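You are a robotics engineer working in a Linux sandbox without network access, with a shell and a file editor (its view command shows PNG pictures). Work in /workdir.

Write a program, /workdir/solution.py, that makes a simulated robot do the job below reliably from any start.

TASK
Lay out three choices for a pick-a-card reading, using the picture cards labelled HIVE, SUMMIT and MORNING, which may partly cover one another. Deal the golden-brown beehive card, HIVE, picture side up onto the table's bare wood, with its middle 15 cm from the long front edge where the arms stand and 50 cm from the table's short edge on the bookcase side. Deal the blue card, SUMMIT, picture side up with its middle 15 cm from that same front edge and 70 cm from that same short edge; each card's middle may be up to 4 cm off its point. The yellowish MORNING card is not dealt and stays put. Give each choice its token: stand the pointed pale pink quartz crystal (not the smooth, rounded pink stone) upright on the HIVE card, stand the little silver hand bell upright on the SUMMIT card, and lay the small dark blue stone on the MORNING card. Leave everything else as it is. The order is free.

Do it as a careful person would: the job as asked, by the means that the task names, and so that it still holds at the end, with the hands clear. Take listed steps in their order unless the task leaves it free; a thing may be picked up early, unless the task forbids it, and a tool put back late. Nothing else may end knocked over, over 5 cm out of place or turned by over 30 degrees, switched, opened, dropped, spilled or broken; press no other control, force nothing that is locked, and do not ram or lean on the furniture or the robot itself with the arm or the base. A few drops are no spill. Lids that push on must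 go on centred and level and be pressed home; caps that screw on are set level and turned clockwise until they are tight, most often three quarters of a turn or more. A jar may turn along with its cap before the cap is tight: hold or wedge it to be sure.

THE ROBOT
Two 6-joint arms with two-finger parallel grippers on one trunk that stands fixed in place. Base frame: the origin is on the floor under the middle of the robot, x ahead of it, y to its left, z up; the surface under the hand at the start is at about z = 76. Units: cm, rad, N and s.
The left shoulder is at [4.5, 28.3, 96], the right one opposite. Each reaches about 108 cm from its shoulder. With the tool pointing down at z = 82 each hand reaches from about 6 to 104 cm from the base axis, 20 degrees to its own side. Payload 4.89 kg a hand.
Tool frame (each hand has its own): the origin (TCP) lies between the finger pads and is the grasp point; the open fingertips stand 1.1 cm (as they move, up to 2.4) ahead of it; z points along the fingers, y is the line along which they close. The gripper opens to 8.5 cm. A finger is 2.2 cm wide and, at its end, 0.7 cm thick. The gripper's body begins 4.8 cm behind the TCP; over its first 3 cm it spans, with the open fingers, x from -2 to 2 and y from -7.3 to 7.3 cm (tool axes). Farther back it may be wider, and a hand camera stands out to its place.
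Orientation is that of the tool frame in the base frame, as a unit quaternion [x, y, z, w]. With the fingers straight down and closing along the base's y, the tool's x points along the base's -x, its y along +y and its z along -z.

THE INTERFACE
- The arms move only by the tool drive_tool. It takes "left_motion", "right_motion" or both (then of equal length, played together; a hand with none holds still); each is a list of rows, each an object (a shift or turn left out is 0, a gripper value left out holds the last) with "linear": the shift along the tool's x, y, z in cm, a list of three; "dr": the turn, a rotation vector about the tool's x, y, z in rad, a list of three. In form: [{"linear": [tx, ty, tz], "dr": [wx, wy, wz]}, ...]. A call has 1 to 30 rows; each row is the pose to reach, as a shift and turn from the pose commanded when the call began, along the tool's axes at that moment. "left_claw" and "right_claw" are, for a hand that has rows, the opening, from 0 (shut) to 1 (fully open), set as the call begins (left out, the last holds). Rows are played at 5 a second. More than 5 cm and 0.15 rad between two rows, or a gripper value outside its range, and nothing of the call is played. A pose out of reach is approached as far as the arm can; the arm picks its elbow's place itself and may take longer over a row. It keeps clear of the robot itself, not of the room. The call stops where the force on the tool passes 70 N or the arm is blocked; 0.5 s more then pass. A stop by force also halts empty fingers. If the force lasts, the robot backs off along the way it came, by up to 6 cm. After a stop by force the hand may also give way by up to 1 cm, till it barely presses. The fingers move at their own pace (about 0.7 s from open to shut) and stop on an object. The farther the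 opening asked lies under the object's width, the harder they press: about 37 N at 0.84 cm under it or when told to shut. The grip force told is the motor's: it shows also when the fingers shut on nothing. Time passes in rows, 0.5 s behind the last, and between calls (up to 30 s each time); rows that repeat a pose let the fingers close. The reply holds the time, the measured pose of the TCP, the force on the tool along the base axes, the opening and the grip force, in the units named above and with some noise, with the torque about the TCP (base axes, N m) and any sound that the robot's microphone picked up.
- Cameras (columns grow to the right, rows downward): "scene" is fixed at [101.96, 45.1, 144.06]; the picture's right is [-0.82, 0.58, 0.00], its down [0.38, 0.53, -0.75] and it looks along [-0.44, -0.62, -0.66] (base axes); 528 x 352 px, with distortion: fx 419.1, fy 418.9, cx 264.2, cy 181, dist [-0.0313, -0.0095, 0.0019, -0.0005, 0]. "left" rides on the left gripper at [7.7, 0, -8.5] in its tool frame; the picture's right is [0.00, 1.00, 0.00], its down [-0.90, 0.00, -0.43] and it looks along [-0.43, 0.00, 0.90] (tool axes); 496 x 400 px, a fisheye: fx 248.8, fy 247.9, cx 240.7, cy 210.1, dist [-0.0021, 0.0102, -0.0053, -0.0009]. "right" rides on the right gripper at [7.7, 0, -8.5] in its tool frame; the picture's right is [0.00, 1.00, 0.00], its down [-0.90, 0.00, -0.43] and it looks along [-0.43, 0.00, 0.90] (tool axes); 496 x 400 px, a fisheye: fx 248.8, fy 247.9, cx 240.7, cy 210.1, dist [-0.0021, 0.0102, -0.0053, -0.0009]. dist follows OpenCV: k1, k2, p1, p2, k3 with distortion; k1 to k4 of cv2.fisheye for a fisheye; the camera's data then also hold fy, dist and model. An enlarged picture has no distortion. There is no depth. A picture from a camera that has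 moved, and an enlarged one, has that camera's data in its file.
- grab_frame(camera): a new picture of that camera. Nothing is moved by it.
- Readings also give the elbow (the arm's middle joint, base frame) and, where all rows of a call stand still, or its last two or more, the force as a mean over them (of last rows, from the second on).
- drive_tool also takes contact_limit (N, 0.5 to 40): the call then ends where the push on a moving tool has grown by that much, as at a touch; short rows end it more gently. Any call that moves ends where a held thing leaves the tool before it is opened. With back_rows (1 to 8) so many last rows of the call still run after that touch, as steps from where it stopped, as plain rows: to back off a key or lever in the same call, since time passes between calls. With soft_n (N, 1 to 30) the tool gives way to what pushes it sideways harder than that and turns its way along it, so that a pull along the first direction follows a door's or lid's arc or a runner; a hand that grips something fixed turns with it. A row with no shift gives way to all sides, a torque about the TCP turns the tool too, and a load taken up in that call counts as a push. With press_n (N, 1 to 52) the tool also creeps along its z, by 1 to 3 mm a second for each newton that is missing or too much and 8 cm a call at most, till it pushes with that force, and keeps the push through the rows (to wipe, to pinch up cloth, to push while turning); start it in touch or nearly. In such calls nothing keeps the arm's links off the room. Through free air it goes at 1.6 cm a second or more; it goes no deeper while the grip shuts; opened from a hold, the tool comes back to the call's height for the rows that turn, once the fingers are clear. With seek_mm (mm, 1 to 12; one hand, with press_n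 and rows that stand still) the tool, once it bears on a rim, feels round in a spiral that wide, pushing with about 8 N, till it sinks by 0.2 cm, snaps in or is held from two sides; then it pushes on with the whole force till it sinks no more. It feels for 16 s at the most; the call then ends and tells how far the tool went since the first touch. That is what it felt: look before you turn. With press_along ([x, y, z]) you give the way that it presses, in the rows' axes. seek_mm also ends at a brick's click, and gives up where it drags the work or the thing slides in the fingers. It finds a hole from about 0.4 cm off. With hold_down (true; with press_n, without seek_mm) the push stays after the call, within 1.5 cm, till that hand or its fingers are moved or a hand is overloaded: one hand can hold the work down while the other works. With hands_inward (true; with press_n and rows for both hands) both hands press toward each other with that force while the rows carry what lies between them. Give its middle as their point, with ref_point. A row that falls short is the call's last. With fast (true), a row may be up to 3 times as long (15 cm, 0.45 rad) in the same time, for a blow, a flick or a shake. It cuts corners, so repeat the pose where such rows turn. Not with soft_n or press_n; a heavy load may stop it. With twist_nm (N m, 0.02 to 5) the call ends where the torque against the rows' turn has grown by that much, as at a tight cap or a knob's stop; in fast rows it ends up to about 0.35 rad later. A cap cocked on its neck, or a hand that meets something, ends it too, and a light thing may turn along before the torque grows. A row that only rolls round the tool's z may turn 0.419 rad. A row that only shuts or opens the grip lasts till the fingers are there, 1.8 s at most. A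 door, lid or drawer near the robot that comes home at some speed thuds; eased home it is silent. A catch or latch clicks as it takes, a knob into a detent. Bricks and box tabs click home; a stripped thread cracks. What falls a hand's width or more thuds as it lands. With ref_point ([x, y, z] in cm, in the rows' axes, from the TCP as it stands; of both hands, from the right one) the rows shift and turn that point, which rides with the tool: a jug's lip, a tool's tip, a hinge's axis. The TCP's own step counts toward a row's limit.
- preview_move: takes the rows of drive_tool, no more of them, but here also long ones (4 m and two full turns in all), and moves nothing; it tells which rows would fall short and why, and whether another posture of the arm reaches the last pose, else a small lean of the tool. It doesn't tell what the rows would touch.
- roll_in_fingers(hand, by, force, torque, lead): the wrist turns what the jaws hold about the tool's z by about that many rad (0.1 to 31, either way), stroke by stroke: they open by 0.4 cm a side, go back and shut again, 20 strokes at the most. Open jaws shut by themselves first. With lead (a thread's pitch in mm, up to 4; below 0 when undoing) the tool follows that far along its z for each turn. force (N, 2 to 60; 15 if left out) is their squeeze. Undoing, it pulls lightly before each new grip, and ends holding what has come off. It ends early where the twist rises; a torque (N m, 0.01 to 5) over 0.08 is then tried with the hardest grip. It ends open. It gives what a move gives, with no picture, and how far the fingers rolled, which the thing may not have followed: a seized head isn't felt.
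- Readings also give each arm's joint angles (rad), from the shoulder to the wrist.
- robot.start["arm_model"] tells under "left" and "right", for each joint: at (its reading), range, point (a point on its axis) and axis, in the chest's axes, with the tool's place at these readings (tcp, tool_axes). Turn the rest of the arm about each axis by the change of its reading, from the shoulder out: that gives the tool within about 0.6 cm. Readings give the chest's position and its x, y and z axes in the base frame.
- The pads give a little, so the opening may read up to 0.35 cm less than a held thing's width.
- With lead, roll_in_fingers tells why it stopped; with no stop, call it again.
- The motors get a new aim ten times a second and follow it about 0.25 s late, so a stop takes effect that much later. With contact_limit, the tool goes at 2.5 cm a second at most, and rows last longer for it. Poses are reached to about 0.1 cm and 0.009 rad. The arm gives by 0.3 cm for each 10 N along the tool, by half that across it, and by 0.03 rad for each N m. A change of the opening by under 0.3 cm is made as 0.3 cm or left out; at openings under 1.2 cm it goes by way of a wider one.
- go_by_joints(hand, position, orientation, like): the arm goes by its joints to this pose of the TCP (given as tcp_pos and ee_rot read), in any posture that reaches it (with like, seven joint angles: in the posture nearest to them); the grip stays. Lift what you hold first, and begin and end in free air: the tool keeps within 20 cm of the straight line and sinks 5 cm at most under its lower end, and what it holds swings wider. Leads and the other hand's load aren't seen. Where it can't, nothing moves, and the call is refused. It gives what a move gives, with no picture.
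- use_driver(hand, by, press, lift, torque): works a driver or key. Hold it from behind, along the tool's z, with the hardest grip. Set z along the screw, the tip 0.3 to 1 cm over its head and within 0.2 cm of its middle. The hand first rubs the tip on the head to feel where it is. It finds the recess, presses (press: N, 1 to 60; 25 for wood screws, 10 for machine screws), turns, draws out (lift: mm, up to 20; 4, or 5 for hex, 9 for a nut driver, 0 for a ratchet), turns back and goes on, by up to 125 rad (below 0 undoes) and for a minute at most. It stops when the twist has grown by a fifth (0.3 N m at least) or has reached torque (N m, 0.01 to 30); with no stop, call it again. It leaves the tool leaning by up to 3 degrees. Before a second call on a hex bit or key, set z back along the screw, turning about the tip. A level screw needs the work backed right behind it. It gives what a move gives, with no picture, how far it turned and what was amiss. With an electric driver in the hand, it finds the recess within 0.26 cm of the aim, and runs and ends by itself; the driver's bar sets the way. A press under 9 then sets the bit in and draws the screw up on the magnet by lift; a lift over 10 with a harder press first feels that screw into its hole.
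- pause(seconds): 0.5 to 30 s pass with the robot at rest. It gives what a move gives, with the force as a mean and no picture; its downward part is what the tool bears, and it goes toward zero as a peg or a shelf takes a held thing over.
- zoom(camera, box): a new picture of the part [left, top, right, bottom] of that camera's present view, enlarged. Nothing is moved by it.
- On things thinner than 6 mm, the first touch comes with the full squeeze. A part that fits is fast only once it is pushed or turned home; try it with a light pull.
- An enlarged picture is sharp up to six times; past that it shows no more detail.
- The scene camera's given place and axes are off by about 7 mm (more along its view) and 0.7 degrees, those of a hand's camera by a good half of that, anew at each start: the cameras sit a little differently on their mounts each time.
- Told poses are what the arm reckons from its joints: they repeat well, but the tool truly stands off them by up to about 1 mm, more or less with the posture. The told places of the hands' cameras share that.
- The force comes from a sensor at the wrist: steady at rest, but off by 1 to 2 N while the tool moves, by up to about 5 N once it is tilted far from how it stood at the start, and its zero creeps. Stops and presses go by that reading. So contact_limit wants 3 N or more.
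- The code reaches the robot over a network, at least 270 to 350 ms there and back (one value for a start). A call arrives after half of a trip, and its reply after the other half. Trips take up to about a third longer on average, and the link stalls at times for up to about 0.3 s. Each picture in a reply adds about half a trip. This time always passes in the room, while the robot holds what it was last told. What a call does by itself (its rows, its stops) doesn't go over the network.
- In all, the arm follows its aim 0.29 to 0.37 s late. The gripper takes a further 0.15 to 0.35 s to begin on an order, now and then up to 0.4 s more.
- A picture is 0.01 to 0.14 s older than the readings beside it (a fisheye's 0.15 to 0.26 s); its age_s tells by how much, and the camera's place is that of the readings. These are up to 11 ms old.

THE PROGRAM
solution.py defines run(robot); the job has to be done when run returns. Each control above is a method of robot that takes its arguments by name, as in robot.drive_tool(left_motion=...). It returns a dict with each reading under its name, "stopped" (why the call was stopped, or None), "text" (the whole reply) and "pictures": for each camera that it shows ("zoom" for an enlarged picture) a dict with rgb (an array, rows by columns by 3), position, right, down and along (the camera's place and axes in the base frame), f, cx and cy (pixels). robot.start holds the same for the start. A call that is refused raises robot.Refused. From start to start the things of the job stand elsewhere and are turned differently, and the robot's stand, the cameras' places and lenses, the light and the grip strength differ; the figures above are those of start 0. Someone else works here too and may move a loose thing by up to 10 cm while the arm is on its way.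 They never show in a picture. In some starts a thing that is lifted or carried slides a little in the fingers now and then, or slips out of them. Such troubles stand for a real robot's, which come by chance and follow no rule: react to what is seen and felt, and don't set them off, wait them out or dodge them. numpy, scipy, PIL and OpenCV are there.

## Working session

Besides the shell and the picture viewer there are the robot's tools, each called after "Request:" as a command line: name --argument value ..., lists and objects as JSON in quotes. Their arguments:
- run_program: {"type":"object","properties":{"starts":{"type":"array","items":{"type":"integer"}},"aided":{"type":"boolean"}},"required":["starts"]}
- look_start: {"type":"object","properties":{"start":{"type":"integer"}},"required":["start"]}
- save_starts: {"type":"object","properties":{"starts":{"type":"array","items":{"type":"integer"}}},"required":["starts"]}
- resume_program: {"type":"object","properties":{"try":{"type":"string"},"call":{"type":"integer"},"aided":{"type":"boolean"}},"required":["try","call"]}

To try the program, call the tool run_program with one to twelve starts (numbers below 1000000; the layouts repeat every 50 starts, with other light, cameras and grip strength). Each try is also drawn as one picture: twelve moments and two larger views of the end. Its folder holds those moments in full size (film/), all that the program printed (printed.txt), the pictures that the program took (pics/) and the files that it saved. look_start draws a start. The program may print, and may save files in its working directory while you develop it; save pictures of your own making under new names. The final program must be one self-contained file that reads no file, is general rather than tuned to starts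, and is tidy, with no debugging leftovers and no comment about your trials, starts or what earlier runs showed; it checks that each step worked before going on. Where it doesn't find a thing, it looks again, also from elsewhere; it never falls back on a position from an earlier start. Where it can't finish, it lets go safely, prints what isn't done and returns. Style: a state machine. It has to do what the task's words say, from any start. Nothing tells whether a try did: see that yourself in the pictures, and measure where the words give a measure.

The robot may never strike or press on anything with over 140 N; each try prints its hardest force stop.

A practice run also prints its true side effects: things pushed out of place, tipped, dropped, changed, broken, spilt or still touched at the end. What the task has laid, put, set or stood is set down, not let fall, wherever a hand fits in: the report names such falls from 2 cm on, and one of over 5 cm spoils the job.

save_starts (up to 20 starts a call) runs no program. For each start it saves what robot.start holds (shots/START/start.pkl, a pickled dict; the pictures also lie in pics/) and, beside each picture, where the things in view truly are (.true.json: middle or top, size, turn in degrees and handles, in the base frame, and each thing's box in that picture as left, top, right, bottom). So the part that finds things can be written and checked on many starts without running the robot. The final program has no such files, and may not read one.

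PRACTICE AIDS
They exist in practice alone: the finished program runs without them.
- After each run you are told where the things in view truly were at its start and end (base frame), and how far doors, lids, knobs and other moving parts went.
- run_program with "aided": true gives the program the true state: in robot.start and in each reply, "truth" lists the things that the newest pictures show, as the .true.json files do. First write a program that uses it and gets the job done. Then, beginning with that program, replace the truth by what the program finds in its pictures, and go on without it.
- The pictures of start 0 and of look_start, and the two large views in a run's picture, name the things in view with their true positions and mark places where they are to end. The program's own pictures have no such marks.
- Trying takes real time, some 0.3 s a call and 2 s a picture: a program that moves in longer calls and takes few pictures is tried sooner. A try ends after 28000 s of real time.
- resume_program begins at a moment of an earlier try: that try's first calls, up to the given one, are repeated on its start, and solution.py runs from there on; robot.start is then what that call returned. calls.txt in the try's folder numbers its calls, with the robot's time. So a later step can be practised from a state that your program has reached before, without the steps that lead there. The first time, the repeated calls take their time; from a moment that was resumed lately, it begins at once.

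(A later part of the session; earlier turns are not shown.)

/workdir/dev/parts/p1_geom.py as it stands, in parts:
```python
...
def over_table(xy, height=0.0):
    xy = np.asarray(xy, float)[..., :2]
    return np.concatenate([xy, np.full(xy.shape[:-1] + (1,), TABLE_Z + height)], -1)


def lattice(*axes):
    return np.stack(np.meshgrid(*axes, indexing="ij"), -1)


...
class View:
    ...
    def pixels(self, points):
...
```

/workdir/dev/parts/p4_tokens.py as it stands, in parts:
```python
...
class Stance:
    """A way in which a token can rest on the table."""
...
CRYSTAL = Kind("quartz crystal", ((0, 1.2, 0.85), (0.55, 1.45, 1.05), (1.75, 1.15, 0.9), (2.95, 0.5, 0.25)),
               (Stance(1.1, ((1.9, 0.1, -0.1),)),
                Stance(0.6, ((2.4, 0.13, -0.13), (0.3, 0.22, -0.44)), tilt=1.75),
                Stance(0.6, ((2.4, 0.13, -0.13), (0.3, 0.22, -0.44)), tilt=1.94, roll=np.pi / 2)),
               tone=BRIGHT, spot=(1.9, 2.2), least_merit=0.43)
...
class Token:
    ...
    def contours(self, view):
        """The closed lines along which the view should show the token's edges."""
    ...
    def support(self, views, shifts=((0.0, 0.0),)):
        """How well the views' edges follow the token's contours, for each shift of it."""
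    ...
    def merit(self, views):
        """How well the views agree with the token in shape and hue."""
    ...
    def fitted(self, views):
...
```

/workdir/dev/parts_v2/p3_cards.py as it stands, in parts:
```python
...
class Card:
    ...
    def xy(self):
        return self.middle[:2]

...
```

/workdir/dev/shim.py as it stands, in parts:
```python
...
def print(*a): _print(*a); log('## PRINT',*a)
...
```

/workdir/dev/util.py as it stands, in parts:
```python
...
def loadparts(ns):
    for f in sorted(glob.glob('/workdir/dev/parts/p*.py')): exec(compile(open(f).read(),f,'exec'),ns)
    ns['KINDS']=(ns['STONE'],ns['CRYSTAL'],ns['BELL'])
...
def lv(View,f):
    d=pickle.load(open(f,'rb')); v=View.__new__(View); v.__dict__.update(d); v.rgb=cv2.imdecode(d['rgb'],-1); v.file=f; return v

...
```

```bash
cd /workdir; cat dev/parts/p7_scene.py dev/parts/p8_job.py
```

```text
# ---------------------------------------------------------------- keeping track of the things

LEAST_LIKENESS = 0.58
CLOSE_SEARCH, WIDE_SEARCH = 4.0, 11.0  # radii


class Scene:
    """What is known of the table and its things. A thing in doubt is looked for when it is asked for."""

    def __init__(self, dealer, carrier):
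        self.dealer, self.carrier = dealer, carrier
        self.cards, self.tokens, self.card_views = {}, {}, {}
        self.expected = {}  # by name, where a thing should be
        self.certain = set()
        self.overview = []
        for hand in (carrier, dealer):
            views = self.use(hand).overview()
            hand.mount = mount_error(views)
            self.overview += [view.correct(hand.mount) for view in views]
        self.table = Table(self.overview)

    def use(self, hand):
        """Clear the way for a hand."""
        (self.dealer if hand is self.carrier else self.carrier).rest()
        return hand

    def doubt(self, name, expected=None):
        self.certain.discard(name)
        if expected is not None:
            self.expected[name] = expected

    def _overviews(self):
        """The wide views at hand, then new ones."""
        yield self.overview
        self.overview = self.use(self.dealer).overview() + self.use(self.carrier).overview()
        yield self.overview

    def _note(self, name, thing):
        self.certain.add(name)
        self.expected[name] = thing.xy
        self.table.forget(thing.outline(0.8))

    def _card_leads(self, name):
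        """Guesses at a card, from the place where it should be and then from the whole table."""
        place = self.expected.get(name)
        if place is not None:
            self.use(self.dealer).aim(over_table(place), 0.0, 0.35)
            views = [self.dealer.picture()]
            guesses = card_guesses(name, views, self.table)
            if name in self.cards:
                guesses.append(Card(name, over_table(place), self.cards[name].axes))
            yield from sorted(guesses, key=lambda guess: length(guess.xy - place) / 100 - guess.likeness(views))[:2]
        for views in self._overviews():
            yield from card_guesses(name, views, self.table)

    def card(self, name):
        if name in self.certain:
            return self.cards[name]
        for guess in self._card_leads(name):
            if not self.dealer.is_near(guess.xy):
                continue
            views = self.use(self.dealer).close_ups(guess.middle, 12, 0.6)
            card = guess.fitted(views)
            if card.likeness(views) > LEAST_LIKENESS:
                self.cards[name], self.card_views[name] = card, views
                self._note(name, card)
                for other in FACES:
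                    self.expected.setdefault(other, card.xy)  # one not yet seen may lie under this one
                return card
        raise Impasse(f"the {name} card was not found")

    def _token_leads(self, kind):
        """Places to search, each with its radius: where the token should be, where it seems to be, and all around."""
        place = self.expected.get(kind.name)
        if place is not None:
            yield from ((place, CLOSE_SEARCH), (place, WIDE_SEARCH), (self.tokens[kind].xy, WIDE_SEARCH))
        for views in self._overviews():
            guesses = [xy for xy in token_guesses(kind, views, self.table) if self.carrier.is_near(xy)]
            yield from ((xy, CLOSE_SEARCH) for xy in guesses[:8])
        middle = self.table.point(self.table.wood_depth, self.table.width / 2) if place is None else place
        tiles = middle + sorted(lattice(*[np.arange(-45, 46, 15)] * 2).reshape(-1, 2), key=length)
        on_table = self.table.grid.read(self.table.top, tiles) > 0
        yield from ((xy, WIDE_SEARCH) for xy in tiles[on_table] if self.carrier.is_near(xy))

    def _examine(self, kind, place, radius):
        """The token if it shows within the radius of a place, else None."""
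        views = self.use(self.carrier).close_ups(over_table(place, 2.0), radius + 3.5, 0.75)
        token = best_token(kind, views, place, radius)
        belief = token.merit(views) / kind.least_merit
        if radius > CLOSE_SEARCH:
            return self._examine(kind, token.xy, CLOSE_SEARCH) if belief > 0.6 else None
        return token if belief > 1.0 else None

    def token(self, kind):
        if kind.name in self.certain:
            return self.tokens[kind]
        for place, radius in self._token_leads(kind):
            token = self._examine(kind, place, radius)
            if token:
                self.tokens[kind] = token
                self._note(kind.name, token)
                return token
        raise Impasse(f"the {kind.name} was not found")


# ---------------------------------------------------------------- the job

ATTEMPTS = 8  # at one step, in one round
ROUNDS = 5  # through all steps; the last one only checks
HOVER = 7.0
PRESS_LEAN, PRESS_GAP, PRESS_FORCE = 0.3, 0.3, 3
CORNER_INSET = 1.15


class State(Enum):
    SURVEY = auto()
    CHECK = auto()
    SLIDE_CARD = auto()
    PICK_TOKEN = auto()
    CARRY_TOKEN = auto()
    PUT_TOKEN = auto()
    RECOVER = auto()
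    FINISH = auto()
    DONE = auto()


@dataclass(frozen=True)
class Spot:
    """Step: know where a token is, so that the cards and the hands can keep clear of it."""
    kind: Kind
    action = State.CHECK

    def __str__(self):
        return f"find the {self.kind.name}"

    def is_done(self, scene):
        return scene.token(self.kind) is not None


@dataclass(frozen=True)
class Draw:
    """Step: bring a card from the pile onto the wood, to a free place near a point."""
    card: str
    point: tuple  # from the front edge, from the short edge on the bookcase side
    action = State.SLIDE_CARD

    def __str__(self):
        return f"draw the {self.card} card onto the wood"

    def is_done(self, scene):
        return scene.table.on_wood(scene.card(self.card).xy)

    def goal(self, table, card, others):
        return table.free_place(table.crowding(card.outline(0.5), others), table.point(*self.point), inset=2.0)


class Deal(Draw):
    """Step: bring a card to its point."""

    def __str__(self):
        return f"deal the {self.card} card to its point"

    def is_done(self, scene):
        given = any(scene.card(self.card).holds(token.xy) for token in scene.tokens.values())
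        return length(scene.card(self.card).xy - scene.table.point(*self.point)) < (3.0 if given else 1.5)

    def goal(self, table, card, others):
        point = table.point(*self.point)
        covered = table.grid.polygon(card.outline() + point - card.xy)
        if any(table.grid.polygon(other)[covered].any() for other in others):
            raise Impasse(f"the point for the {self.card} card is not free")
        return point


@dataclass(frozen=True)
class Give:
    """Step: put a token on a card."""
    kind: Kind
    card: str
    action = State.PICK_TOKEN

    def __str__(self):
        return f"put the {self.kind.name} on the {self.card} card"

    def is_done(self, scene):
        card, token = scene.card(self.card), scene.token(self.kind)
        return card.holds(token.xy, inset=2.0) and not token.fallen


# HIVE waits aside till SUMMIT has passed, and the stone leaves the wood before the cards are dealt.
STEPS = (Spot(STONE), Spot(CRYSTAL), Spot(BELL),
         Draw("HIVE", (18, 36)), Draw("SUMMIT", (18, 66)), Give(STONE, "MORNING"),
         Deal("SUMMIT", (15, 70)), Deal("HIVE", (15, 50)), Give(BELL, "SUMMIT"), Give(CRYSTAL, "HIVE"))


class Job:
    """The state machine: each state's method does its part and returns the next state."""

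    def __init__(self, robot):
        self.robot = robot
        self.dealer, self.carrier = Hand(robot, "left"), Hand(robot, "right")
        self.scene = self.carry = None
        self.holding = False
        self.missed_at = None  # where the look from just above a thing last failed to show it
        self.failed_grips = []
        self.agenda, self.undone = list(STEPS), set(STEPS)
        self.round, self.attempts, self.acted = 1, 0, False

    @property
    def step(self):
        return self.agenda[0]

    def run(self):
        handlers = {State.SURVEY: self.survey, State.CHECK: self.check, State.SLIDE_CARD: self.slide_card,
                    State.PICK_TOKEN: self.pick_token, State.CARRY_TOKEN: self.carry_token,
                    State.PUT_TOKEN: self.put_token, State.RECOVER: self.recover, State.FINISH: self.finish}
        state = State.SURVEY
        while state is not State.DONE:
            try:
                state = handlers[state]()
            except (Trouble, self.robot.Refused) as trouble:
                print(f"{state.name}: {trouble}")
                if isinstance(trouble, Impasse):
                    self._next_step()
                state = State.RECOVER

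    def survey(self):
        if self.attempts == ATTEMPTS:
            return State.FINISH
        self.attempts += 1
        self.scene = Scene(self.dealer, self.carrier)
        self.attempts = 0
        return State.CHECK

    def check(self):
        """Go on when the step is seen to be done. The job ends with a round that finds nothing to do."""
        if not self.agenda:
            if not self.acted:
                return State.FINISH
            self.agenda, self.round, self.acted = list(STEPS), self.round + 1, False
            self.scene.certain.clear()
        self.undone.add(self.step)
        self.attempts += 1
        if self.attempts <= ATTEMPTS:
            if self.step.is_done(self.scene):
                self.undone.remove(self.step)
            elif self.attempts < ATTEMPTS and self.round < ROUNDS:
                self.acted = True
                return self.step.action
        self._next_step()
        return State.CHECK

    def _next_step(self):
        self.agenda.pop(0)
        self.attempts = 0

    def slide_card(self):
        """Press lightly on the card and slide it round the other things to its place."""
        scene, table = self.scene, self.scene.table
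        card = scene.card(self.step.card)
        riders = [token for token in scene.tokens.values() if card.holds(token.xy)]
        others = [token.outline(1.0) for token in scene.tokens.values() if not card.holds(token.xy)]
        others += [other.outline() for other in scene.cards.values() if other is not card and table.on_wood(other.xy)]
        goal = self.step.goal(table, card, others)
        route = table.route(table.crowding(card.outline(0.5), others), card.xy, goal)
        shifts = [np.append(xy - card.xy, 0) for xy in route]
        spot = card.middle
        if riders or not table.on_wood(card.xy):
            # Pressed where it overlaps others, a card would take them along.
            corner = card.free_corner(scene.card_views[card.name], goal)
            spot = card.at(corner * (CARD_SIZE / 2 - CORNER_INSET))
        hand = scene.use(self.dealer)
        yaw = hand.outward(spot)
        if spot is not card.middle:
            yaw += np.clip(wrap(bearing(card.middle - spot) - yaw, np.pi), -0.9, 0.9)
        axes = attitude(yaw, PRESS_LEAN)
        tcp = over_table(spot) - axes @ (PAD_HALF_WIDTH, 0, TIP_AHEAD)

        scene.doubt(card.name)
        hand.travel(tcp + HOVER * UP, axes)
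        if card.likeness([hand.picture()]) < 0.7 * LEAST_LIKENESS and self._first_miss(card.xy):
            raise Trouble(f"the {card.name} card is not where it was")
        if hand.move((tcp + (spot[2] - TABLE_Z + 1.2) * UP, axes), step=0.5, gap=PRESS_GAP, contact_limit=5):
            raise Trouble(f"the fingers met something over the {card.name} card")
        if not hand.touch_down(spot[2] - TABLE_Z + 2.0):
            raise Trouble(f"the fingers did not feel the {card.name} card")

        scene.doubt(card.name, goal)
        for token in riders:
            scene.doubt(token.kind.name, token.xy + goal - card.xy)
        start, press = hand.tcp, {"press_n": PRESS_FORCE, "press_along": (axes.T @ -UP).tolist()}
        # Slowly at first, so that the fingers follow the card down from whatever it lay on.
        hand.go((start + shifts[0] * min(1.0, 8 / (length(shifts[0]) + 1e-6)), axes), step=0.14, **press)
        hand.go(*((start + shift + (hand.tcp - start) * UP, axes) for shift in shifts), step=0.6, **press)
        hand.rise(HOVER, step=0.7)
        return State.CHECK

    def _first_miss(self, xy):
        """Whether a thing is missed here for the first time; if not, a closer search has found it here since."""
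        first = self.missed_at is None or length(xy - self.missed_at) > 0.5
        self.missed_at = xy
        return first

    def pick_token(self):
        scene, kind = self.scene, self.step.kind
        goal, token = scene.card(self.step.card).xy, scene.token(kind)
        hand = scene.use(self.carrier)
        others = [other for other in scene.tokens.values() if other is not token]
        if token.fallen:
            carries = righting_carries(hand, scene.table, token, others, scene.cards.values())
        else:
            carries = upright_carries(hand, scene.table, token, others, goal)
        self.carry = easiest(carries, hand, scene.table, others, self.failed_grips)
        tcp, axes = self.carry.pick_pose

        scene.doubt(kind.name)
        hand.travel(tcp + HOVER * UP, axes, gap=TOKEN_GAP)
        views = [hand.enlarged(over_table(token.xy, 2.0), 6.0)]
        seen = token.fitted(views)
        if ((seen.merit(views) < 0.7 * kind.least_merit or length(seen.xy - token.xy) > 0.7)
                and self._first_miss(token.xy)):
            raise Trouble(f"the {kind.name} is not where it was")
        self.failed_grips.append((tcp, axes))  # until it is felt to hold
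        if hand.move((tcp, axes), step=0.5, contact_limit=4) and hand.tcp[2] > tcp[2] + 0.4:
            raise Trouble(f"the fingers met something on their way to the {kind.name}")
        hand.set_gap(0.0)
        self.holding = True
        if not 1.0 < hand.gap < 3.8:
            raise Trouble(f"the fingers did not close on the {kind.name}")
        self.failed_grips.pop()
        return State.CARRY_TOKEN

    def carry_token(self):
        """Lift the token and carry it low over the table, feeling after each leg whether it is still held well."""
        hand, name, poses = self.carrier, self.step.kind.name, self.carry.poses
        gripped = hand.gap
        for leg, step in ((poses[:1], 0.5), (poses[1:-3], 1.2), (poses[-3:], 1.2)):
            stopped = hand.move(*leg, step=step, swing=0.06)
            passed = self.carry.way[:length(self.carry.way - hand.tcp[:2]).argmin() + 1]
            self.scene.doubt(name, passed[np.abs(length(passed - hand.tcp[:2]) - 3.0).argmin()])
            if hand.gap < 0.8 * gripped:
                raise Trouble(f"the {name} slipped")
            if stopped or length(hand.tcp - leg[-1][0]) > 1.5:
                raise Trouble(f"the {name} did not arrive ({stopped or 'out of reach'})")
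        return State.PUT_TOKEN

    def put_token(self):
        self.scene.doubt(self.step.kind.name, self.carry.way[-1])
        self._let_go()
        return State.CHECK

    def _let_go(self):
        """Lower what the fingers hold till it bears on something, and only then open them."""
        hand = self.carrier
        if hand.gap > 0.15:
            foot = (hand.tcp + hand.axes @ self.carry.hold)[2] - self.carry.put_height
            if hand.touch_down(foot - TABLE_Z + 1.5):
                hand.rise(0.1)
        hand.set_gap(TOKEN_GAP)
        self.holding = False
        hand.rise(HOVER, step=0.7)

    def _withdraw(self):
        try:
            if self.holding:
                self._let_go()
            self.carrier.rest()
            self.dealer.rest()
        except (Trouble, self.robot.Refused) as trouble:
            print(f"While withdrawing: {trouble}")

    def recover(self):
        self._withdraw()
        if self.holding:
            return State.FINISH
        return State.CHECK if self.scene else State.SURVEY

    def finish(self):
        self._withdraw()
        undone = [str(step) for step in STEPS if step in self.undone]
        print("Not done, or not seen to be: " + "; ".join(undone) + "." if undone else "The reading is laid out.")
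        return State.DONE


def run(robot):
    Job(robot).run()
```

```bash
cd /workdir; cat dev/parts/p1_geom.py dev/parts/p5_hand.py
```

```text
"""Lay out a pick-a-card reading: deal HIVE and SUMMIT and give each of the three cards its token.

The left hand deals the cards by sliding them under its fingertips; the right hand carries
the tokens. Lengths are in cm, angles in rad, forces in N and places in the base frame.
"""
from dataclasses import dataclass
from enum import Enum, auto
from functools import cached_property
from itertools import combinations, product

import cv2
import numpy as np
from scipy import ndimage
from scipy.optimize import least_squares, minimize
from scipy.spatial.transform import Rotation

TABLE_Z = 76.0
UP = np.array([0.0, 0.0, 1.0])


class Trouble(Exception):
    """A step did not work out."""


class Impasse(Trouble):
    """A step cannot be done as things stand, so that it has to wait for the next round."""


# ---------------------------------------------------------------- geometry

def turn(vector):
    return Rotation.from_rotvec(vector).as_matrix()


def attitude(yaw=0.0, lean=0.0, bank=0.0):
    """Tool axes with the fingers down, swung by `lean` towards the heading `yaw` and by `bank` across it."""
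    return Rotation.from_euler("ZYX", (yaw, -lean, bank)).as_matrix() @ np.diag([-1.0, 1.0, -1.0])


def yaw_and_lean(axes):
    return bearing(axes[:, 1]) - np.pi / 2, np.arctan2(-axes[2, 0], -axes[2, 2])


def heading(angle):
    return np.array([np.cos(angle), np.sin(angle)])


def bearing(vector):
    return np.arctan2(vector[1], vector[0])


def wrap(angle, period=2 * np.pi):
    return (angle + period / 2) % period - period / 2


def length(vector):
    return np.linalg.norm(vector, axis=-1)


def over_table(xy, height=0.0):
    xy = np.asarray(xy, float)[..., :2]
    return np.concatenate([xy, np.full(xy.shape[:-1] + (1,), TABLE_Z + height)], -1)


def lattice(*axes):
    return np.stack(np.meshgrid(*axes, indexing="ij"), -1)


class Grid:
    """A raster on the table top: rows run along x, columns along y."""

    def __init__(self, low, high, cell):
        self.low, self.cell = np.asarray(low, float), cell
        self.xy = lattice(*(np.arange(a, b, cell) for a, b in zip(low, high)))
        self.shape = self.xy.shape[:2]

    def index(self, xy):
        return (np.asarray(xy)[..., :2] - self.low) / self.cell

    def read(self, layer, xy, outside=0.0):
        at = np.moveaxis(self.index(np.atleast_2d(xy)), -1, 0)
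        return ndimage.map_coordinates(np.asarray(layer, np.float32), at, order=1, cval=outside)

    def polygon(self, corners):
        mask = np.zeros(self.shape, np.uint8)
        cv2.fillConvexPoly(mask, np.rint(self.index(corners)[:, ::-1] * 16).astype(np.int32), 1, shift=4)
        return mask > 0

    def distance_to(self, mask):
        return ndimage.distance_transform_edt(~mask) * self.cell

    def without_specks(self, mask, width):
        size = int(width / self.cell) | 1
        disc = cv2.getStructuringElement(cv2.MORPH_ELLIPSE, (size, size))
        return cv2.morphologyEx(mask.astype(np.uint8), cv2.MORPH_OPEN, disc) > 0


# ---------------------------------------------------------------- cameras

# Boxes (half size in x, y from, y to, z from, z to) that enclose one side of the open gripper.
OPEN_GRIPPER = ((1.5, 3.8, 5.6, -3.0, 1.6), (2.0, 4.0, 8.0, -6.0, -2.0), (2.2, 0.0, 8.0, -9.0, -4.8))
HUE_FIRST = np.eye(3) - 0.24  # mixes tones so that brightness counts for less than hue


def tones(rgb):
    """Colours on a scale on which a change of exposure or colour cast is only a shift."""
    return np.log(rgb + 20.0)


class View:
    """A picture of a hand's camera, with the pose of the tool that carried it."""

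    def __init__(self, picture, tcp, tool_axes):
        self.rgb = np.ascontiguousarray(picture["rgb"])
        self.focal = np.array([picture["f"], picture.get("fy", picture["f"])])
        self.centre = np.array([picture["cx"], picture["cy"]]) - 0.5  # counted from the first pixel's middle
        self.fisheye = np.array(picture["dist"]) if picture.get("model") == "fisheye" else None
        self.tcp, self.tool_axes = tcp, tool_axes
        self.told_place = np.array(picture["position"], float)
        self.told_axes = np.column_stack([picture[key] for key in ("right", "down", "along")])
        self.correct(np.zeros(6))

    def correct(self, mount):
        """Allow for the camera's shift and turn on its mount, given in tool axes."""
        self.place = self.told_place + self.tool_axes @ mount[:3]
        self.axes = turn(self.tool_axes @ mount[3:]) @ self.told_axes
        return self

    def _stretch(self, angle):
        return np.polyval([*self.fisheye[::-1], 1.0], angle ** 2)

    def pixels(self, points):
        local = (np.asarray(points) - self.place) @ self.axes
        if self.fisheye is None:
            scale = 1 / np.maximum(local[..., 2], 1e-3)
        else:
            radius = length(local[..., :2]) + 1e-9
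            angle = np.minimum(np.arctan2(radius, local[..., 2]), 1.5)
            scale = angle * self._stretch(angle) / radius
        return self.centre + self.focal * local[..., :2] * scale[..., None]

    def read(self, image, points):
        """The values of an image of the view's size, channels last, where the points show."""
        spots = np.moveaxis(self.pixels(points), -1, 0)[::-1]
        return np.stack([ndimage.map_coordinates(channel, spots, float, order=1, mode="nearest")
                         for channel in np.moveaxis(image, -1, 0)], -1)

    @cached_property
    def softened(self):
        return cv2.GaussianBlur(self.rgb.astype(np.float32), None, 1.5)

    @cached_property
    def edges(self):
        """The colour gradient at twice its angle, as strong as it stands out from those around it."""
        blur = max(1.0, 0.065 * self.focal[0] * self.axes[2, 2] / (TABLE_Z - self.place[2]))
        down, right = np.gradient(cv2.GaussianBlur(tones(self.rgb) @ HUE_FIRST, None, blur), axis=(0, 1))
        doubled = cv2.GaussianBlur(np.stack([right ** 2 - down ** 2, 2 * right * down], -1).sum(2), None, blur)
        strength = np.sqrt(length(doubled)) + 1e-9
        usual = cv2.GaussianBlur(strength, None, 8 * blur) + 0.01 / blur
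        return 2 * doubled / (strength * (strength + 2 * usual))[..., None]

    def colours(self, points):
        return self.read(self.softened, points)

    def rays(self, pixels):
        flat = (np.asarray(pixels, float) - self.centre) / self.focal
        radius = length(flat)[..., None] + 1e-9
        angle = np.arctan(radius)
        if self.fisheye is not None:
            for _ in range(8):
                angle = radius / self._stretch(np.minimum(angle, 1.5))
        return np.concatenate([flat / radius * np.sin(angle), np.cos(angle)], -1) @ self.axes.T

    def ground(self, pixels, height=0.0):
        """Where the pixels' rays meet the level `height` over the table."""
        rays = self.rays(pixels)
        run = (TABLE_Z + height - self.place[2]) / np.minimum(rays[..., 2:], -1e-3)
        return self.place[:2] + rays[..., :2] * run

    def unobstructed(self):
        """The pixels that show neither the open gripper nor the dark rim of the lens."""
        rows, columns = self.rgb.shape[:2]
        clear = np.ones((rows, columns), np.uint8)
        if self.fisheye is not None:
            spots = lattice(np.arange(rows), np.arange(columns))[..., ::-1]
            clear[length((spots - self.centre) / self.focal) > 1.02] = 0
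        for x, y0, y1, z0, z1 in OPEN_GRIPPER:
            for side in (-1, 1):
                box = lattice([-x, 0, x], side * np.linspace(y0, y1, 4), np.linspace(z0, z1, 4))
                spots = self.pixels(self.tcp + box.reshape(-1, 3) @ self.tool_axes.T)
                cv2.fillConvexPoly(clear, cv2.convexHull(np.clip(spots, -2e4, 2e4).astype(np.int32)), 0)
        return clear

    def from_above(self, grid, height=0.0):
        """The picture laid onto the grid, and the cells that it shows."""
        spots = self.pixels(over_table(grid.xy, height)).astype(np.float32)
        seen = cv2.remap(self.unobstructed() * 255, spots, None, cv2.INTER_LINEAR) == 255
        return cv2.remap(self.rgb, spots, None, cv2.INTER_LINEAR), seen


def mount_error(views):
    """The camera's shift and turn on its mount that bring the views of the table into register."""
    sift, matcher = cv2.SIFT_create(contrastThreshold=0.02), cv2.BFMatcher()
    middle = np.mean([view.tcp[:2] for view in views], 0)
    grid = Grid(middle - 40, middle + 40, 0.1)
    features = []
    for view in views:
        image, seen = view.from_above(grid)
        keys, marks = sift.detectAndCompute(cv2.cvtColor(image, cv2.COLOR_RGB2GRAY),
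                                            (grid.distance_to(~seen) > 1).astype(np.uint8))
        if len(keys) > 1:
            xy = grid.low + grid.cell * np.array([key.pt[::-1] for key in keys])
            features.append((view, xy, view.pixels(over_table(xy)), marks))
    pairs = []
    for (one, xy1, spots1, marks1), (other, xy2, spots2, marks2) in combinations(features, 2):
        found = [(best.queryIdx, best.trainIdx) for best, second in matcher.knnMatch(marks1, marks2, k=2)
                 if best.distance < 0.8 * second.distance
                 and length(xy1[best.queryIdx] - xy2[best.trainIdx]) < 2.5]
        if found:
            first, second = np.transpose(found)
            pairs.append((one, spots1[first], other, spots2[second]))
    if sum(len(pair[1]) for pair in pairs) < 30:
        return np.zeros(6)
    spread = np.array([0.4, 0.4, 0.4, 0.008, 0.008, 0.008])

    def misfit(mount):
        for view in views:
            view.correct(mount)
        gaps = [0.03 * mount / spread]
        for one, a, other, b in pairs:
            rays1, rays2 = one.rays(a), other.rays(b)
            across = np.cross(rays1, rays2)
            gaps.append(across @ (one.place - other.place) / np.maximum(length(across), 0.05))
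            gaps.append(0.2 * (one.ground(a, 0.1) - other.ground(b, 0.1)).ravel())
        return np.concatenate(gaps)

    mount = np.zeros(6)
    for tolerance in (0.5, 0.15, 0.06):
        mount = least_squares(misfit, mount, loss="cauchy", f_scale=tolerance, x_scale=spread).x
    return mount


# ---------------------------------------------------------------- the hands

CLEAR_Z = TABLE_Z + 30  # over everything that stands on the table
FULL_GAP = 8.5
PAD_HALF_WIDTH = 1.1
TIP_AHEAD = 2.4  # of the TCP, with the fingers less than half open
TOOL_LENGTH, WRIST_LINK, WRIST_OFFSET, ARM_SPAN = 24.2, 10.0, 13.4, (20.0, 80.0)
WRIST_ROLL = 2.8  # either way from the plane in which the arm bends


class Hand:
    """One arm with its gripper and its camera."""

    def __init__(self, robot, side):
        self.robot, self.side = robot, side
        self.sign = 1 if side == "left" else -1
        self.reading = robot.start
        self.mount = np.zeros(6)
        self.base = np.add(robot.start["chest position"], robot.start["arm_model"][side]["point"][0])
        self.lens = View(robot.start["pictures"][side], self.tcp, self.axes)
        self.camera_place = self.axes.T @ (self.lens.place - self.tcp)
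        self.camera_axes = self.axes.T @ self.lens.axes

    @property
    def tcp(self):
        return np.array(self.reading[f"{self.side}_tcp_pos"], float)

    @property
    def axes(self):
        return Rotation.from_quat(self.reading[f"{self.side}_ee_rot"]).as_matrix()

    @property
    def gap(self):
        return self.reading[f"{self.side}_finger_gap"]

    def outward(self, xy):
        return bearing(xy[:2] - self.base[:2])

    def is_near(self, xy):
        return length(xy - self.base[:2]) < 106 and xy[0] > self.base[0] + 22

    def _plane_and_roll(self, tcp, axes):
        """For a pose, the bearing of the plane in which the arm bends, and the tool's yaw from that plane."""
        wrist = (tcp - TOOL_LENGTH * axes[:, 2] - self.base)[:2]
        plane = bearing(wrist) + self.sign * np.arcsin(min(1.0, WRIST_OFFSET / length(wrist)))
        return plane, wrap(yaw_and_lean(axes)[0] - plane)

    def reaches(self, tcp, axes):
        """Whether the arm takes this pose with ease, its wrist clear of the table and the trunk."""
        wrist = tcp - TOOL_LENGTH * axes[:, 2]
        radius = length((wrist - self.base)[:2])
        if radius < 2 * WRIST_OFFSET or min(wrist[0], (tcp + axes @ self.camera_place)[0]) < self.base[0] + 16:
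            return False
        plane, roll = self._plane_and_roll(tcp, axes)
        sideways = np.array([-np.sin(plane), np.cos(plane), 0.0])
        link = np.cross(axes[:, 2], sideways)
        if length(link) < 0.3 or abs(roll) > WRIST_ROLL:
            return False
        joint = wrist + self.sign * WRIST_OFFSET * sideways - WRIST_LINK * link / length(link)
        return (ARM_SPAN[0] < length(joint - self.base) < ARM_SPAN[1]
                and min(joint[2], wrist[2]) > TABLE_Z + 12)

    def _play(self, poses, **options):
        """Drive through the poses, a row each. Returns why the robot stopped, or None."""
        tcp, axes = self.tcp, self.axes
        for first in range(0, len(poses), 30):
            part = poses[first:first + 30]
            rows = [{"linear": (axes.T @ (p - tcp)).tolist(),
                     "dr": Rotation.from_matrix(axes.T @ a).as_rotvec().tolist()} for p, a in part]
            self.reading = self.robot.drive_tool(**{f"{self.side}_motion": rows}, **options)
            if self.reading["stopped"]:
                break
            tcp, axes = part[-1]
        return self.reading["stopped"]

    def move(self, *way, step=4.0, swing=0.12, gap=None, **options):
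        """Go straight from pose to pose and come to rest. Returns why the robot stopped, or None."""
        tcp, axes, poses = self.tcp, self.axes, []
        for goal, goal_axes in way:
            spin = Rotation.from_matrix(axes.T @ goal_axes).as_rotvec()
            count = int(max(length(goal - tcp) / step, length(spin) / swing)) + 1
            poses += [(tcp + (goal - tcp) * share, axes @ turn(spin * share))
                      for share in np.arange(1, count + 1) / count]
            tcp, axes = poses[-1]
        if gap is not None:
            options[f"{self.side}_claw"] = float(gap / FULL_GAP)
        return self._play(poses + poses[-1:] * 2, **options)

    def go(self, *way, **options):
        """A move that has to arrive."""
        stopped = self.move(*way, **options)
        if stopped or length((self.tcp - way[-1][0])[:2]) > 1.0:
            raise Trouble(f"the {self.side} hand did not arrive ({stopped or 'out of reach'})")

    def touch_down(self, depth):
        """Sink gently, by `depth` at most, till the tool bears on something. Returns whether it does."""
        return bool(self.move((self.tcp - depth * UP, self.axes), step=0.12, contact_limit=3))

    def rise(self, by, **options):
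        return self.move((self.tcp + by * UP, self.axes), **options)

    def set_gap(self, gap):
        self._play([(self.tcp, self.axes)] * 6, **{f"{self.side}_claw": float(gap / FULL_GAP)})

    def swivel(self, start, goal):
        """The poses from one pose to another, the way round that keeps the wrist off the end of its roll."""
        angle = sum(self._plane_and_roll(*goal)) - sum(self._plane_and_roll(*start))
        if abs(angle) < 2.0:
            return [goal]
        return [((start[0] + goal[0]) / 2, turn(UP * angle / 2) @ start[1]), goal]

    def overhead(self, tcp, axes):
        """The pose on high over a pose, drawn in and with less lean as far as the arm's reach demands."""
        above = np.array([*tcp[:2], max(CLEAR_Z, tcp[2])])
        easy = np.array([*(self.base[:2] + 60 * heading(self.outward(tcp))), above[2]])
        yaw, lean = yaw_and_lean(axes)
        poses = [(easy + share * (above - easy), attitude(yaw, share * lean)) for share in np.linspace(1, 0, 16)]
        return next((pose for pose in poses if self.reaches(*pose)), poses[-1])

    def travel(self, tcp, axes, gap=FULL_GAP):
        """Take the empty hand up, across and down to a pose."""
        if self.tcp[2] < CLEAR_Z - 1:
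            lifted = self.tcp + max(0.0, TABLE_Z + 10 - self.tcp[2]) * UP
            self.move((lifted, self.axes), self.overhead(self.tcp, self.axes), step=3.0)
        self.go(*self.swivel((self.tcp, self.axes), self.overhead(tcp, axes)), (tcp, axes), gap=gap)

    def rest(self):
        """Take the hand out of the way; by its joints if one of them, at its end, bars the straight way."""
        place = np.array([self.base[0] + 40, self.base[1] + 16 * self.sign, CLEAR_Z + 2])
        if length(self.tcp - place) < 1:
            return
        try:
            self.travel(place, attitude())
        except Trouble:
            if self.reading["stopped"] or self.tcp[2] < CLEAR_Z - 5:
                raise
            self.reading = self.robot.go_by_joints(hand=self.side, position=place.tolist(),
                                                   orientation=Rotation.from_matrix(attitude()).as_quat().tolist(),
                                                   like=self.robot.start[f"{self.side}_joint angles"])

    def picture(self):
        reply = self.robot.grab_frame(camera=self.side)
        return View(reply["pictures"][self.side], self.tcp, self.axes).correct(self.mount)

    def enlarged(self, target, radius):
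        """An enlarged picture of all that is within `radius` of the target."""
        local = self.camera_axes.T @ (self.axes.T @ (target - self.tcp) - self.camera_place - self.mount[:3])
        middle = self.lens.pixels(self.lens.place + self.lens.axes @ local)
        half = self.lens.focal[0] * np.arctan(radius / length(local))
        size = self.lens.rgb.shape[1::-1]
        box = np.concatenate([np.clip(middle - half, 0, size), np.clip(middle + half, 0, size)])
        reply = self.robot.zoom(camera=self.side, box=[int(round(edge)) for edge in box])
        return View(reply["pictures"]["zoom"], self.tcp, self.axes).correct(self.mount)

    def aim(self, target, side, slant):
        """Point the camera at the target from on high, `side` rad round it from the arm's own bearing."""
        camera_slant = np.arccos(self.camera_axes[2, 2])
        for share in (1.0, 0.6, 0.0):
            for change in (0.0, -0.15, 0.15, -0.3, 0.3, -0.5, -0.7, -0.9):
                axes = attitude(self.outward(target) + side * share, slant + change - camera_slant)
                along, offset = axes @ self.camera_axes[:, 2], axes @ self.camera_place
                tcp = target - offset + along * (CLEAR_Z + offset[2] - target[2]) / along[2]
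                if self.reaches(tcp, axes):
                    return self.travel(tcp, axes)
        raise Trouble(f"the {self.side} hand cannot look at {np.round(target[:2])}")

    def close_ups(self, target, radius, slant):
        """Three enlarged pictures of the target from different sides."""
        views = []
        for side, steeper in ((-0.9, 0.0), (0.0, 0.25), (0.9, 0.0)):
            self.aim(target, side, slant - steeper)
            views.append(self.enlarged(target, radius))
        return views

    def overview(self):
        """Wide pictures of this arm's half of the table, from attitudes that differ well."""
        views = []
        for ahead, inward, yaw, lean in ((48, -12, 0.0, -0.2), (62, 2, 1.2, 0.1), (76, 14, 0.0, 0.0),
                                         (72, 34, -1.1, 0.0), (62, 36, -0.2, 0.35), (48, 26, 0.2, -0.15)):
            place = np.array([self.base[0] + ahead, self.base[1] - inward * self.sign, CLEAR_Z])
            self.travel(place, attitude(-yaw * self.sign, lean))
            views.append(self.picture())
        return views
```

```bash
cd /workdir; cat dev/shim.py; cat dev/e10.py; cat dev/sm.sh; cat dev/build.sh; sed -n 175,200p runs/027_start604/calls.txt | cut -c1-200; grep -n "" runs/027_start604/log.txt | sed -n 1,5p | cut -c1-250
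cat > dev/t24.py <<'E'
import sys; sys.path.insert(0,'/workdir/dev')
import util; util.loadparts(globals())
vs=[util.lv(View,f'/workdir/runs/027_start604/v{n:04d}_re_{k}.pkl') for n,k in ((36,'crystal'),(38,'crystal'),(40,'crystal'),(189,'crystal'),(191,'crystal'),(193,'crystal'))]
ims=[cv2.resize(v.rgb,(420,420)) for v in vs]
cv2.imwrite('/workdir/dev/o.png',np.vstack([np.hstack(ims[:3]),np.hstack(ims[3:])])[...,::-1])
E
python dev/t24.py
```

```text
# ======== development shim (not part of the final program)
import pickle as _pk
_LOG=open('log.txt','w')
def log(*a): _print(*a,file=_LOG,flush=True)
K={}
class Spy:
    def __init__(s,r): s.r=r; s.start=r.start; s.Refused=r.Refused; s.n=0; s.note(r.start)
    def note(s,r):
        for t in r.get('truth') or []: K[t['name']]=t
    def __getattr__(s,name):
        def call(**k):
            r=getattr(s.r,name)(**k); s.n+=1; s.note(r)
            if name=='drive_tool':
                h='left' if 'left_motion' in k else 'right'
                extra=[l for l in r['text'].split('\n') if 'sound' in l or 'heard' in l or 'short' in l]
                log(f'  {s.n}',h[0],r['t'],r[h+'_tcp_pos'],'F',r[h+'_contact_force'],'gap',r[h+'_finger_gap'],r[h+'_finger_force'],(r['stopped'] or '')[:110],*extra)
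            return r
        return call
def _keep(fn):
    def f(self,*a,**k):
        v=fn(self,*a,**k); d=dict(v.__dict__); d["half"]=1; d['truth']=dict(K); d['side']=self.side; d['args']=a; d['mount']=self.mount
        d['rgb']=cv2.imencode('.png',v.rgb)[1]
        _pk.dump(d,open(f'v{self.robot.n:04d}_{self.side[0]}{fn.__name__[0]}_{TAG[0]}.pkl','wb')); return v
    return f
TAG=['x']
Hand.picture=_keep(Hand.picture); Hand.enlarged=_keep(Hand.enlarged)
def tr(*names):
    for n in names:
        t=K.get(n)
        if t: log('T',n[:15],t['centre'],t.get('own_corners') or (t['yaw'],t['tilt'],t['size']))
def _wrap(cls,name,after):
    fn=getattr(cls,name) if cls else globals()[name]
    def f(*a,**k):
        r=fn(*a,**k); after(r,*a); return r
    setattr(cls,name,f) if cls else globals().__setitem__(name,f)
def _tag(name,t):
    fn=getattr(Scene,name)
    def f(s,x): TAG[0]=t(x); r=fn(s,x); TAG[0]='hover'; return r
    setattr(Scene,name,f)
_tag('card',lambda n:n.lower()); _tag('token',lambda k:k.name.split()[1]); TAG[0]='over'
_r=lambda x,n=1:np.round(x,n).tolist()
_wrap(None,'best_token',lambda t,k,V,near,reach:log('## tok',k.name.split()[1],_r(t.xy),'yaw',_r(t.yaw,2),'LYING'+'N'*(t.stance.roll>0) if t.stance.tilt else 'up','r',reach,'s %.2f m %.2f'%(t.support(V)[0],t.merit(V))))
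_wrap(Card,'fitted',lambda c,_,V:log('## card',c.name,_r(c.middle),round(np.degrees(bearing(c.axes[:,0]))),'%.2f'%c.likeness(V)))
_wrap(Card,'likeness',lambda r,c,V:TAG[0]=='hover' and log('## hovercard',c.name,'%.2f'%r))
_wrap(Token,'fitted',lambda t,o,V:len(V)==1 and log('## hovertok',t.kind.name.split()[1],'d %.2f m %.2f'%(length(t.xy-o.xy),t.merit(V))))
_wrap(Table,'route',lambda r,t,c,s,g:log('## route',_r(s),_r(r[0]),_r(g)))
_wrap(Table,'__init__',lambda r,t,V:log('## table',_r(t.corner,2),_r(t.axes[0],3),t.wood_depth,t.width))
_wrap(None,'easiest',lambda c,*a:log('## carry',_r(c.taken,2),_r(c.put,2),_r(c.hold,2),'near',_r(max(nearness(p,a[-2]) for p in [c.pick_pose,*c.poses]),2)))
_wrap(Hand,'touch_down',lambda r,h,d:log('## touch',r,_r(h.tcp[2]-76,2),'gap',h.gap))
_wrap(Hand,'set_gap',lambda r,h,g:g==0 and log('## grip',h.gap,_r(h.tcp[2]-76,2)))
_print=print
def print(*a): _print(*a); log('## PRINT',*a)
def _cmp(r,s,name,thing):
    t=K.get(name.lower()+' card' if name.isupper() else name)
    if t: log('## true',name,t['centre'],t.get('yaw'),t.get('tilt'),'err %.2f'%length(thing.xy-t['centre'][:2]))
_wrap(Scene,'_note',_cmp)
def run(robot): Job(Spy(robot)).run()

# test: go on from the stuck wrist; the first swivel is made to fail so that the way by the joints is taken
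def run(robot):
    for c in ('left','right'): robot.start['pictures'][c]=robot.grab_frame(camera=c)['pictures'][c]
    robot.start['right_joint angles']=[0.037, 0.387, 0.0, 1.403, 1.791, 1.571, 0.037]
    job=Job(Spy(robot)); h=job.carrier
    h.swivel=lambda a,b:[(a[0],turn(-1.5*UP)@a[1]),b]
    log('## before',h.reading['right_joint angles']); h.rest(); log('## after',h.reading['right_joint angles'],h.tcp,h.reading['text'][:200])
    del h.swivel
    job.survey(); sc=job.scene
    for k,xy in ((BELL,(50.4,4.9)),(STONE,(87,10))):
        sc.tokens[k]=Token(k,np.array(xy),0,k.stances[0]); sc.expected[k.name]=np.array(xy)
    job.survey=lambda: State.CHECK
    job.run()
python /workdir/dev/sm.py $1 | sed 's/stopped in row \([0-9]*\) (right hand): the held thing left the tool; the commanded pose is now the measured one/LEFT\1/g; s/CARRY_TOKEN //g; s/ from fingers//g; s/ 4\.0 / /g; s/crystal \[/[/g; s/bell \[/[/g; s/stone \[/[/g; s/LYING/L/g' | cut -c1-${2:-500}
#!/bin/sh
cd /workdir; cat dev/parts/p*.py "$@" > solution.py; python dev/names.py && wc -l solution.py
175 514.3 s drive_tool
176 514.7 s zoom
177 518.0 s drive_tool
178 518.5 s zoom
179 526.0 s drive_tool
180 526.4 s zoom
181 530.9 s drive_tool
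182 533.7 s drive_tool
183 536.0 s drive_tool
184 539.1 s drive_tool
185 542.8 s drive_tool
186 545.6 s drive_tool
187 549.8 s drive_tool
188 554.2 s drive_tool
189 554.5 s zoom
190 558.0 s drive_tool
191 558.4 s zoom
192 561.8 s drive_tool
193 562.2 s zoom
194 569.1 s drive_tool
195 569.6 s zoom
196 573.0 s drive_tool
197 573.3 s zoom
198 576.8 s drive_tool
199 577.1 s zoom
200 592.0 s drive_tool
1:  1 l 3.1 [45.98, 58.01, 107.99] F [0.4, -0.6, -0.7] gap 8.53 0.0 
2:  2 r 5.0 [56.1, -23.93, 105.98] F [-0.7, -0.2, 0.3] gap 8.53 0.0 
3:  3 r 8.2 [53.96, -54.02, 105.97] F [0.2, 0.2, 0.2] gap 8.53 0.1 
4:  5 r 12.5 [68.05, -39.94, 106.05] F [-0.3, 0.2, -0.1] gap 8.53 0.0 
5:  7 r 16.9 [81.99, -28.07, 105.9] F [-0.7, -0.6, -0.1] gap 8.53 0.0 
```

View /workdir/dev/o.png

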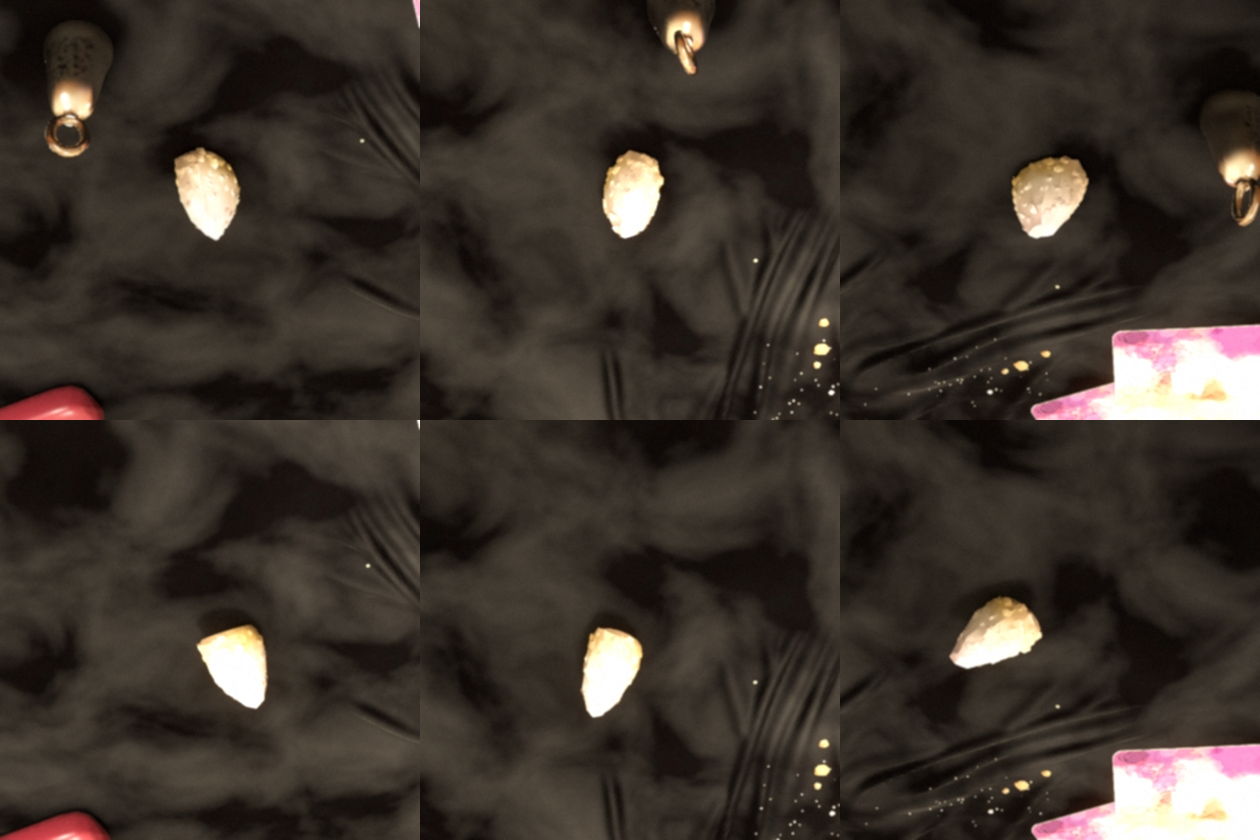

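```bash
cd /workdir; grep -n "##" runs/027_start604/log.txt | sed -n 45,70p | cut -c1-160; grep -n "^  18[0-9] " runs/027_start604/log.txt | cut -c1-220
cat > dev/t24.py <<'E'
import sys; sys.path.insert(0,'/workdir/dev')
import util; util.loadparts(globals())
V=[util.lv(View,f'/workdir/runs/027_start604/v{n:04d}_re_crystal.pkl') for n in (189,191,193)]
near=np.array([74.6,-14.5])
shifts = lattice(*[np.arange(-2, 2, 0.2)] * 2).reshape(-1, 2)
res=[]
for tilt in np.arange(0.3,2.2,0.15):
  for roll in (0,np.pi/4,np.pi/2,3*np.pi/4):
    st=Stance(0.6,CRYSTAL.stances[1].hues,tilt,roll)
    f=[]
    for yaw in np.arange(32)*np.pi/16:
        s=Token(CRYSTAL,near,yaw,st).support(V,shifts); f.append((s.max(),yaw,near+shifts[s.argmax()]))
    f.sort(key=lambda x:-x[0])
    t=Token(CRYSTAL,f[0][2],f[0][1],st).fitted(V)
    res.append((t.support(V)[0],t.merit(V),tilt,roll,t))
res.sort(key=lambda x:-x[0])
for r in res[:12]: print(np.round(r[:4],2),r[4].xy.round(2),round(r[4].yaw,2),round(r[4].height,2))
t=res[0][4]
ims=[]
for v in V:
    im=v.rgb.copy()
    for l in t.contours(v): cv2.polylines(im,[np.rint(v.pixels(l)).astype(np.int32)],True,(0,255,0),1)
    c=v.pixels(over_table(t.xy,1.5)).astype(int); r=90
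    ims.append(cv2.resize(im[c[1]-r:c[1]+r,c[0]-r:c[0]+r],(420,420),interpolation=cv2.INTER_CUBIC))
cv2.imwrite('/workdir/dev/o.png',np.hstack(ims)[...,::-1])
E
python dev/t24.py
```

```text
186:## tok crystal [74.6, -14.6] yaw 2.8 up r 4.0 s 0.38 m 0.24
190:## tok crystal [74.7, -14.6] yaw 2.78 up r 4.0 s 0.40 m 0.26
194:## tok crystal [81.5, -29.9] yaw 3.23 LYINGN r 4.0 s 0.31 m -0.22
198:## tok crystal [94.8, -48.0] yaw 4.32 LYING r 4.0 s 0.28 m 0.25
202:## tok crystal [88.2, -57.8] yaw 0.59 up r 4.0 s 0.57 m 0.02
206:## tok crystal [80.0, -39.2] yaw 0.49 up r 4.0 s 0.25 m 0.24
210:## tok crystal [81.2, -49.2] yaw 2.1 up r 4.0 s 0.24 m 0.23
214:## tok crystal [97.0, -56.4] yaw 1.35 up r 4.0 s 0.32 m 0.30
218:## tok crystal [86.5, 19.6] yaw 2.18 up r 4.0 s 0.56 m 0.35
236:## tok crystal [74.6, -14.6] yaw -0.36 up r 4.0 s 0.39 m 0.25
240:## tok crystal [81.7, -26.5] yaw 1.46 up r 4.0 s 0.33 m -0.24
244:## tok crystal [94.8, -47.9] yaw 4.41 LYING r 4.0 s 0.28 m 0.23
248:## tok crystal [81.9, 19.7] yaw 2.02 up r 4.0 s 0.48 m 0.21
252:## tok crystal [88.2, -57.9] yaw 0.59 up r 4.0 s 0.56 m 0.01
256:## tok crystal [80.0, -39.4] yaw 0.33 up r 4.0 s 0.26 m 0.24
260:## tok crystal [81.3, -49.3] yaw 2.0 up r 4.0 s 0.24 m 0.22
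264:## tok crystal [84.0, 1.6] yaw 2.02 up r 4.0 s 0.46 m 0.30
268:## tok crystal [74.6, -14.6] yaw -0.32 up r 11.0 s 0.39 m 0.30
272:## tok crystal [74.6, -14.6] yaw -0.36 up r 4.0 s 0.38 m 0.24
276:## tok crystal [58.5, -21.7] yaw 1.58 up r 11.0 s 0.28 m 0.26
280:## tok crystal [58.5, -22.0] yaw 1.78 up r 4.0 s 0.26 m 0.24
284:## tok crystal [80.0, -33.6] yaw 1.5 up r 11.0 s 0.34 m 0.16
288:## tok crystal [77.9, 0.3] yaw 1.19 up r 11.0 s 0.28 m 0.26
292:## tok crystal [77.6, 1.1] yaw 1.35 up r 4.0 s 0.29 m 0.28
296:## tok crystal [82.6, -5.7] yaw 0.52 up r 11.0 s 0.21 m 0.19
300:## tok crystal [58.4, -40.4] yaw 1.36 up r 11.0 s 0.32 m 0.31
158:  181 r 530.9 [72.13, -14.54, 78.99] F [-1.0, 0.3, 0.4] gap 4.72 0.0 
159:  182 r 533.7 [72.13, -14.54, 78.99] F [-1.0, 0.3, 0.5] gap 1.89 44.6 
161:  183 r 536.0 [72.12, -14.54, 81.86] F [-1.5, -0.1, -0.1] gap 0.0 32.2 stopped in row 8 (right hand): the held thing left the tool; the commanded pose is now the measured one
163:  184 r 539.1 [72.12, -14.54, 81.84] F [-1.5, -0.1, -0.3] gap 4.72 0.1 
164:  185 r 542.8 [72.07, -14.53, 88.82] F [-1.0, 0.3, -0.6] gap 4.72 0.1 
165:  186 r 545.6 [72.03, -14.56, 106.05] F [-1.0, 0.2, -0.3] gap 4.72 0.1 
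166:  187 r 549.8 [46.01, -57.99, 107.88] F [-0.8, 0.3, -0.2] gap 8.53 0.1 
167:  188 r 554.2 [53.68, -3.86, 105.9] F [-1.6, -0.4, -0.3] gap 8.53 0.0 
[0.93 0.45 0.9  1.57] [ 73.91 -14.58] 1.55 1.31
[0.93 0.45 0.9  2.36] [ 73.96 -14.51] 1.46 1.18
[0.9  0.43 1.05 1.57] [ 73.85 -14.65] 1.63 1.34
[0.89 0.4  0.75 1.57] [ 74.01 -14.61] 1.58 1.26
[0.89 0.39 0.75 2.36] [ 74.05 -14.5 ] 1.42 1.14
[0.87 0.41 1.05 2.36] [ 73.88 -14.49] 1.51 1.2
[0.82 0.31 0.6  2.36] [ 74.21 -14.5 ] 1.36 1.08
[0.81 0.31 1.2  1.57] [ 73.92 -14.64] 1.67 1.37
[0.8  0.31 0.6  1.57] [ 74.11 -14.54] 1.52 1.17
[0.73 0.32 0.9  0.79] [ 73.89 -14.68] 1.64 1.18
[0.73 0.23 0.45 2.36] [ 74.32 -14.49] 1.3 0.99
[0.73 0.22 1.35 1.57] [ 73.87 -14.64] 1.67 1.43
```

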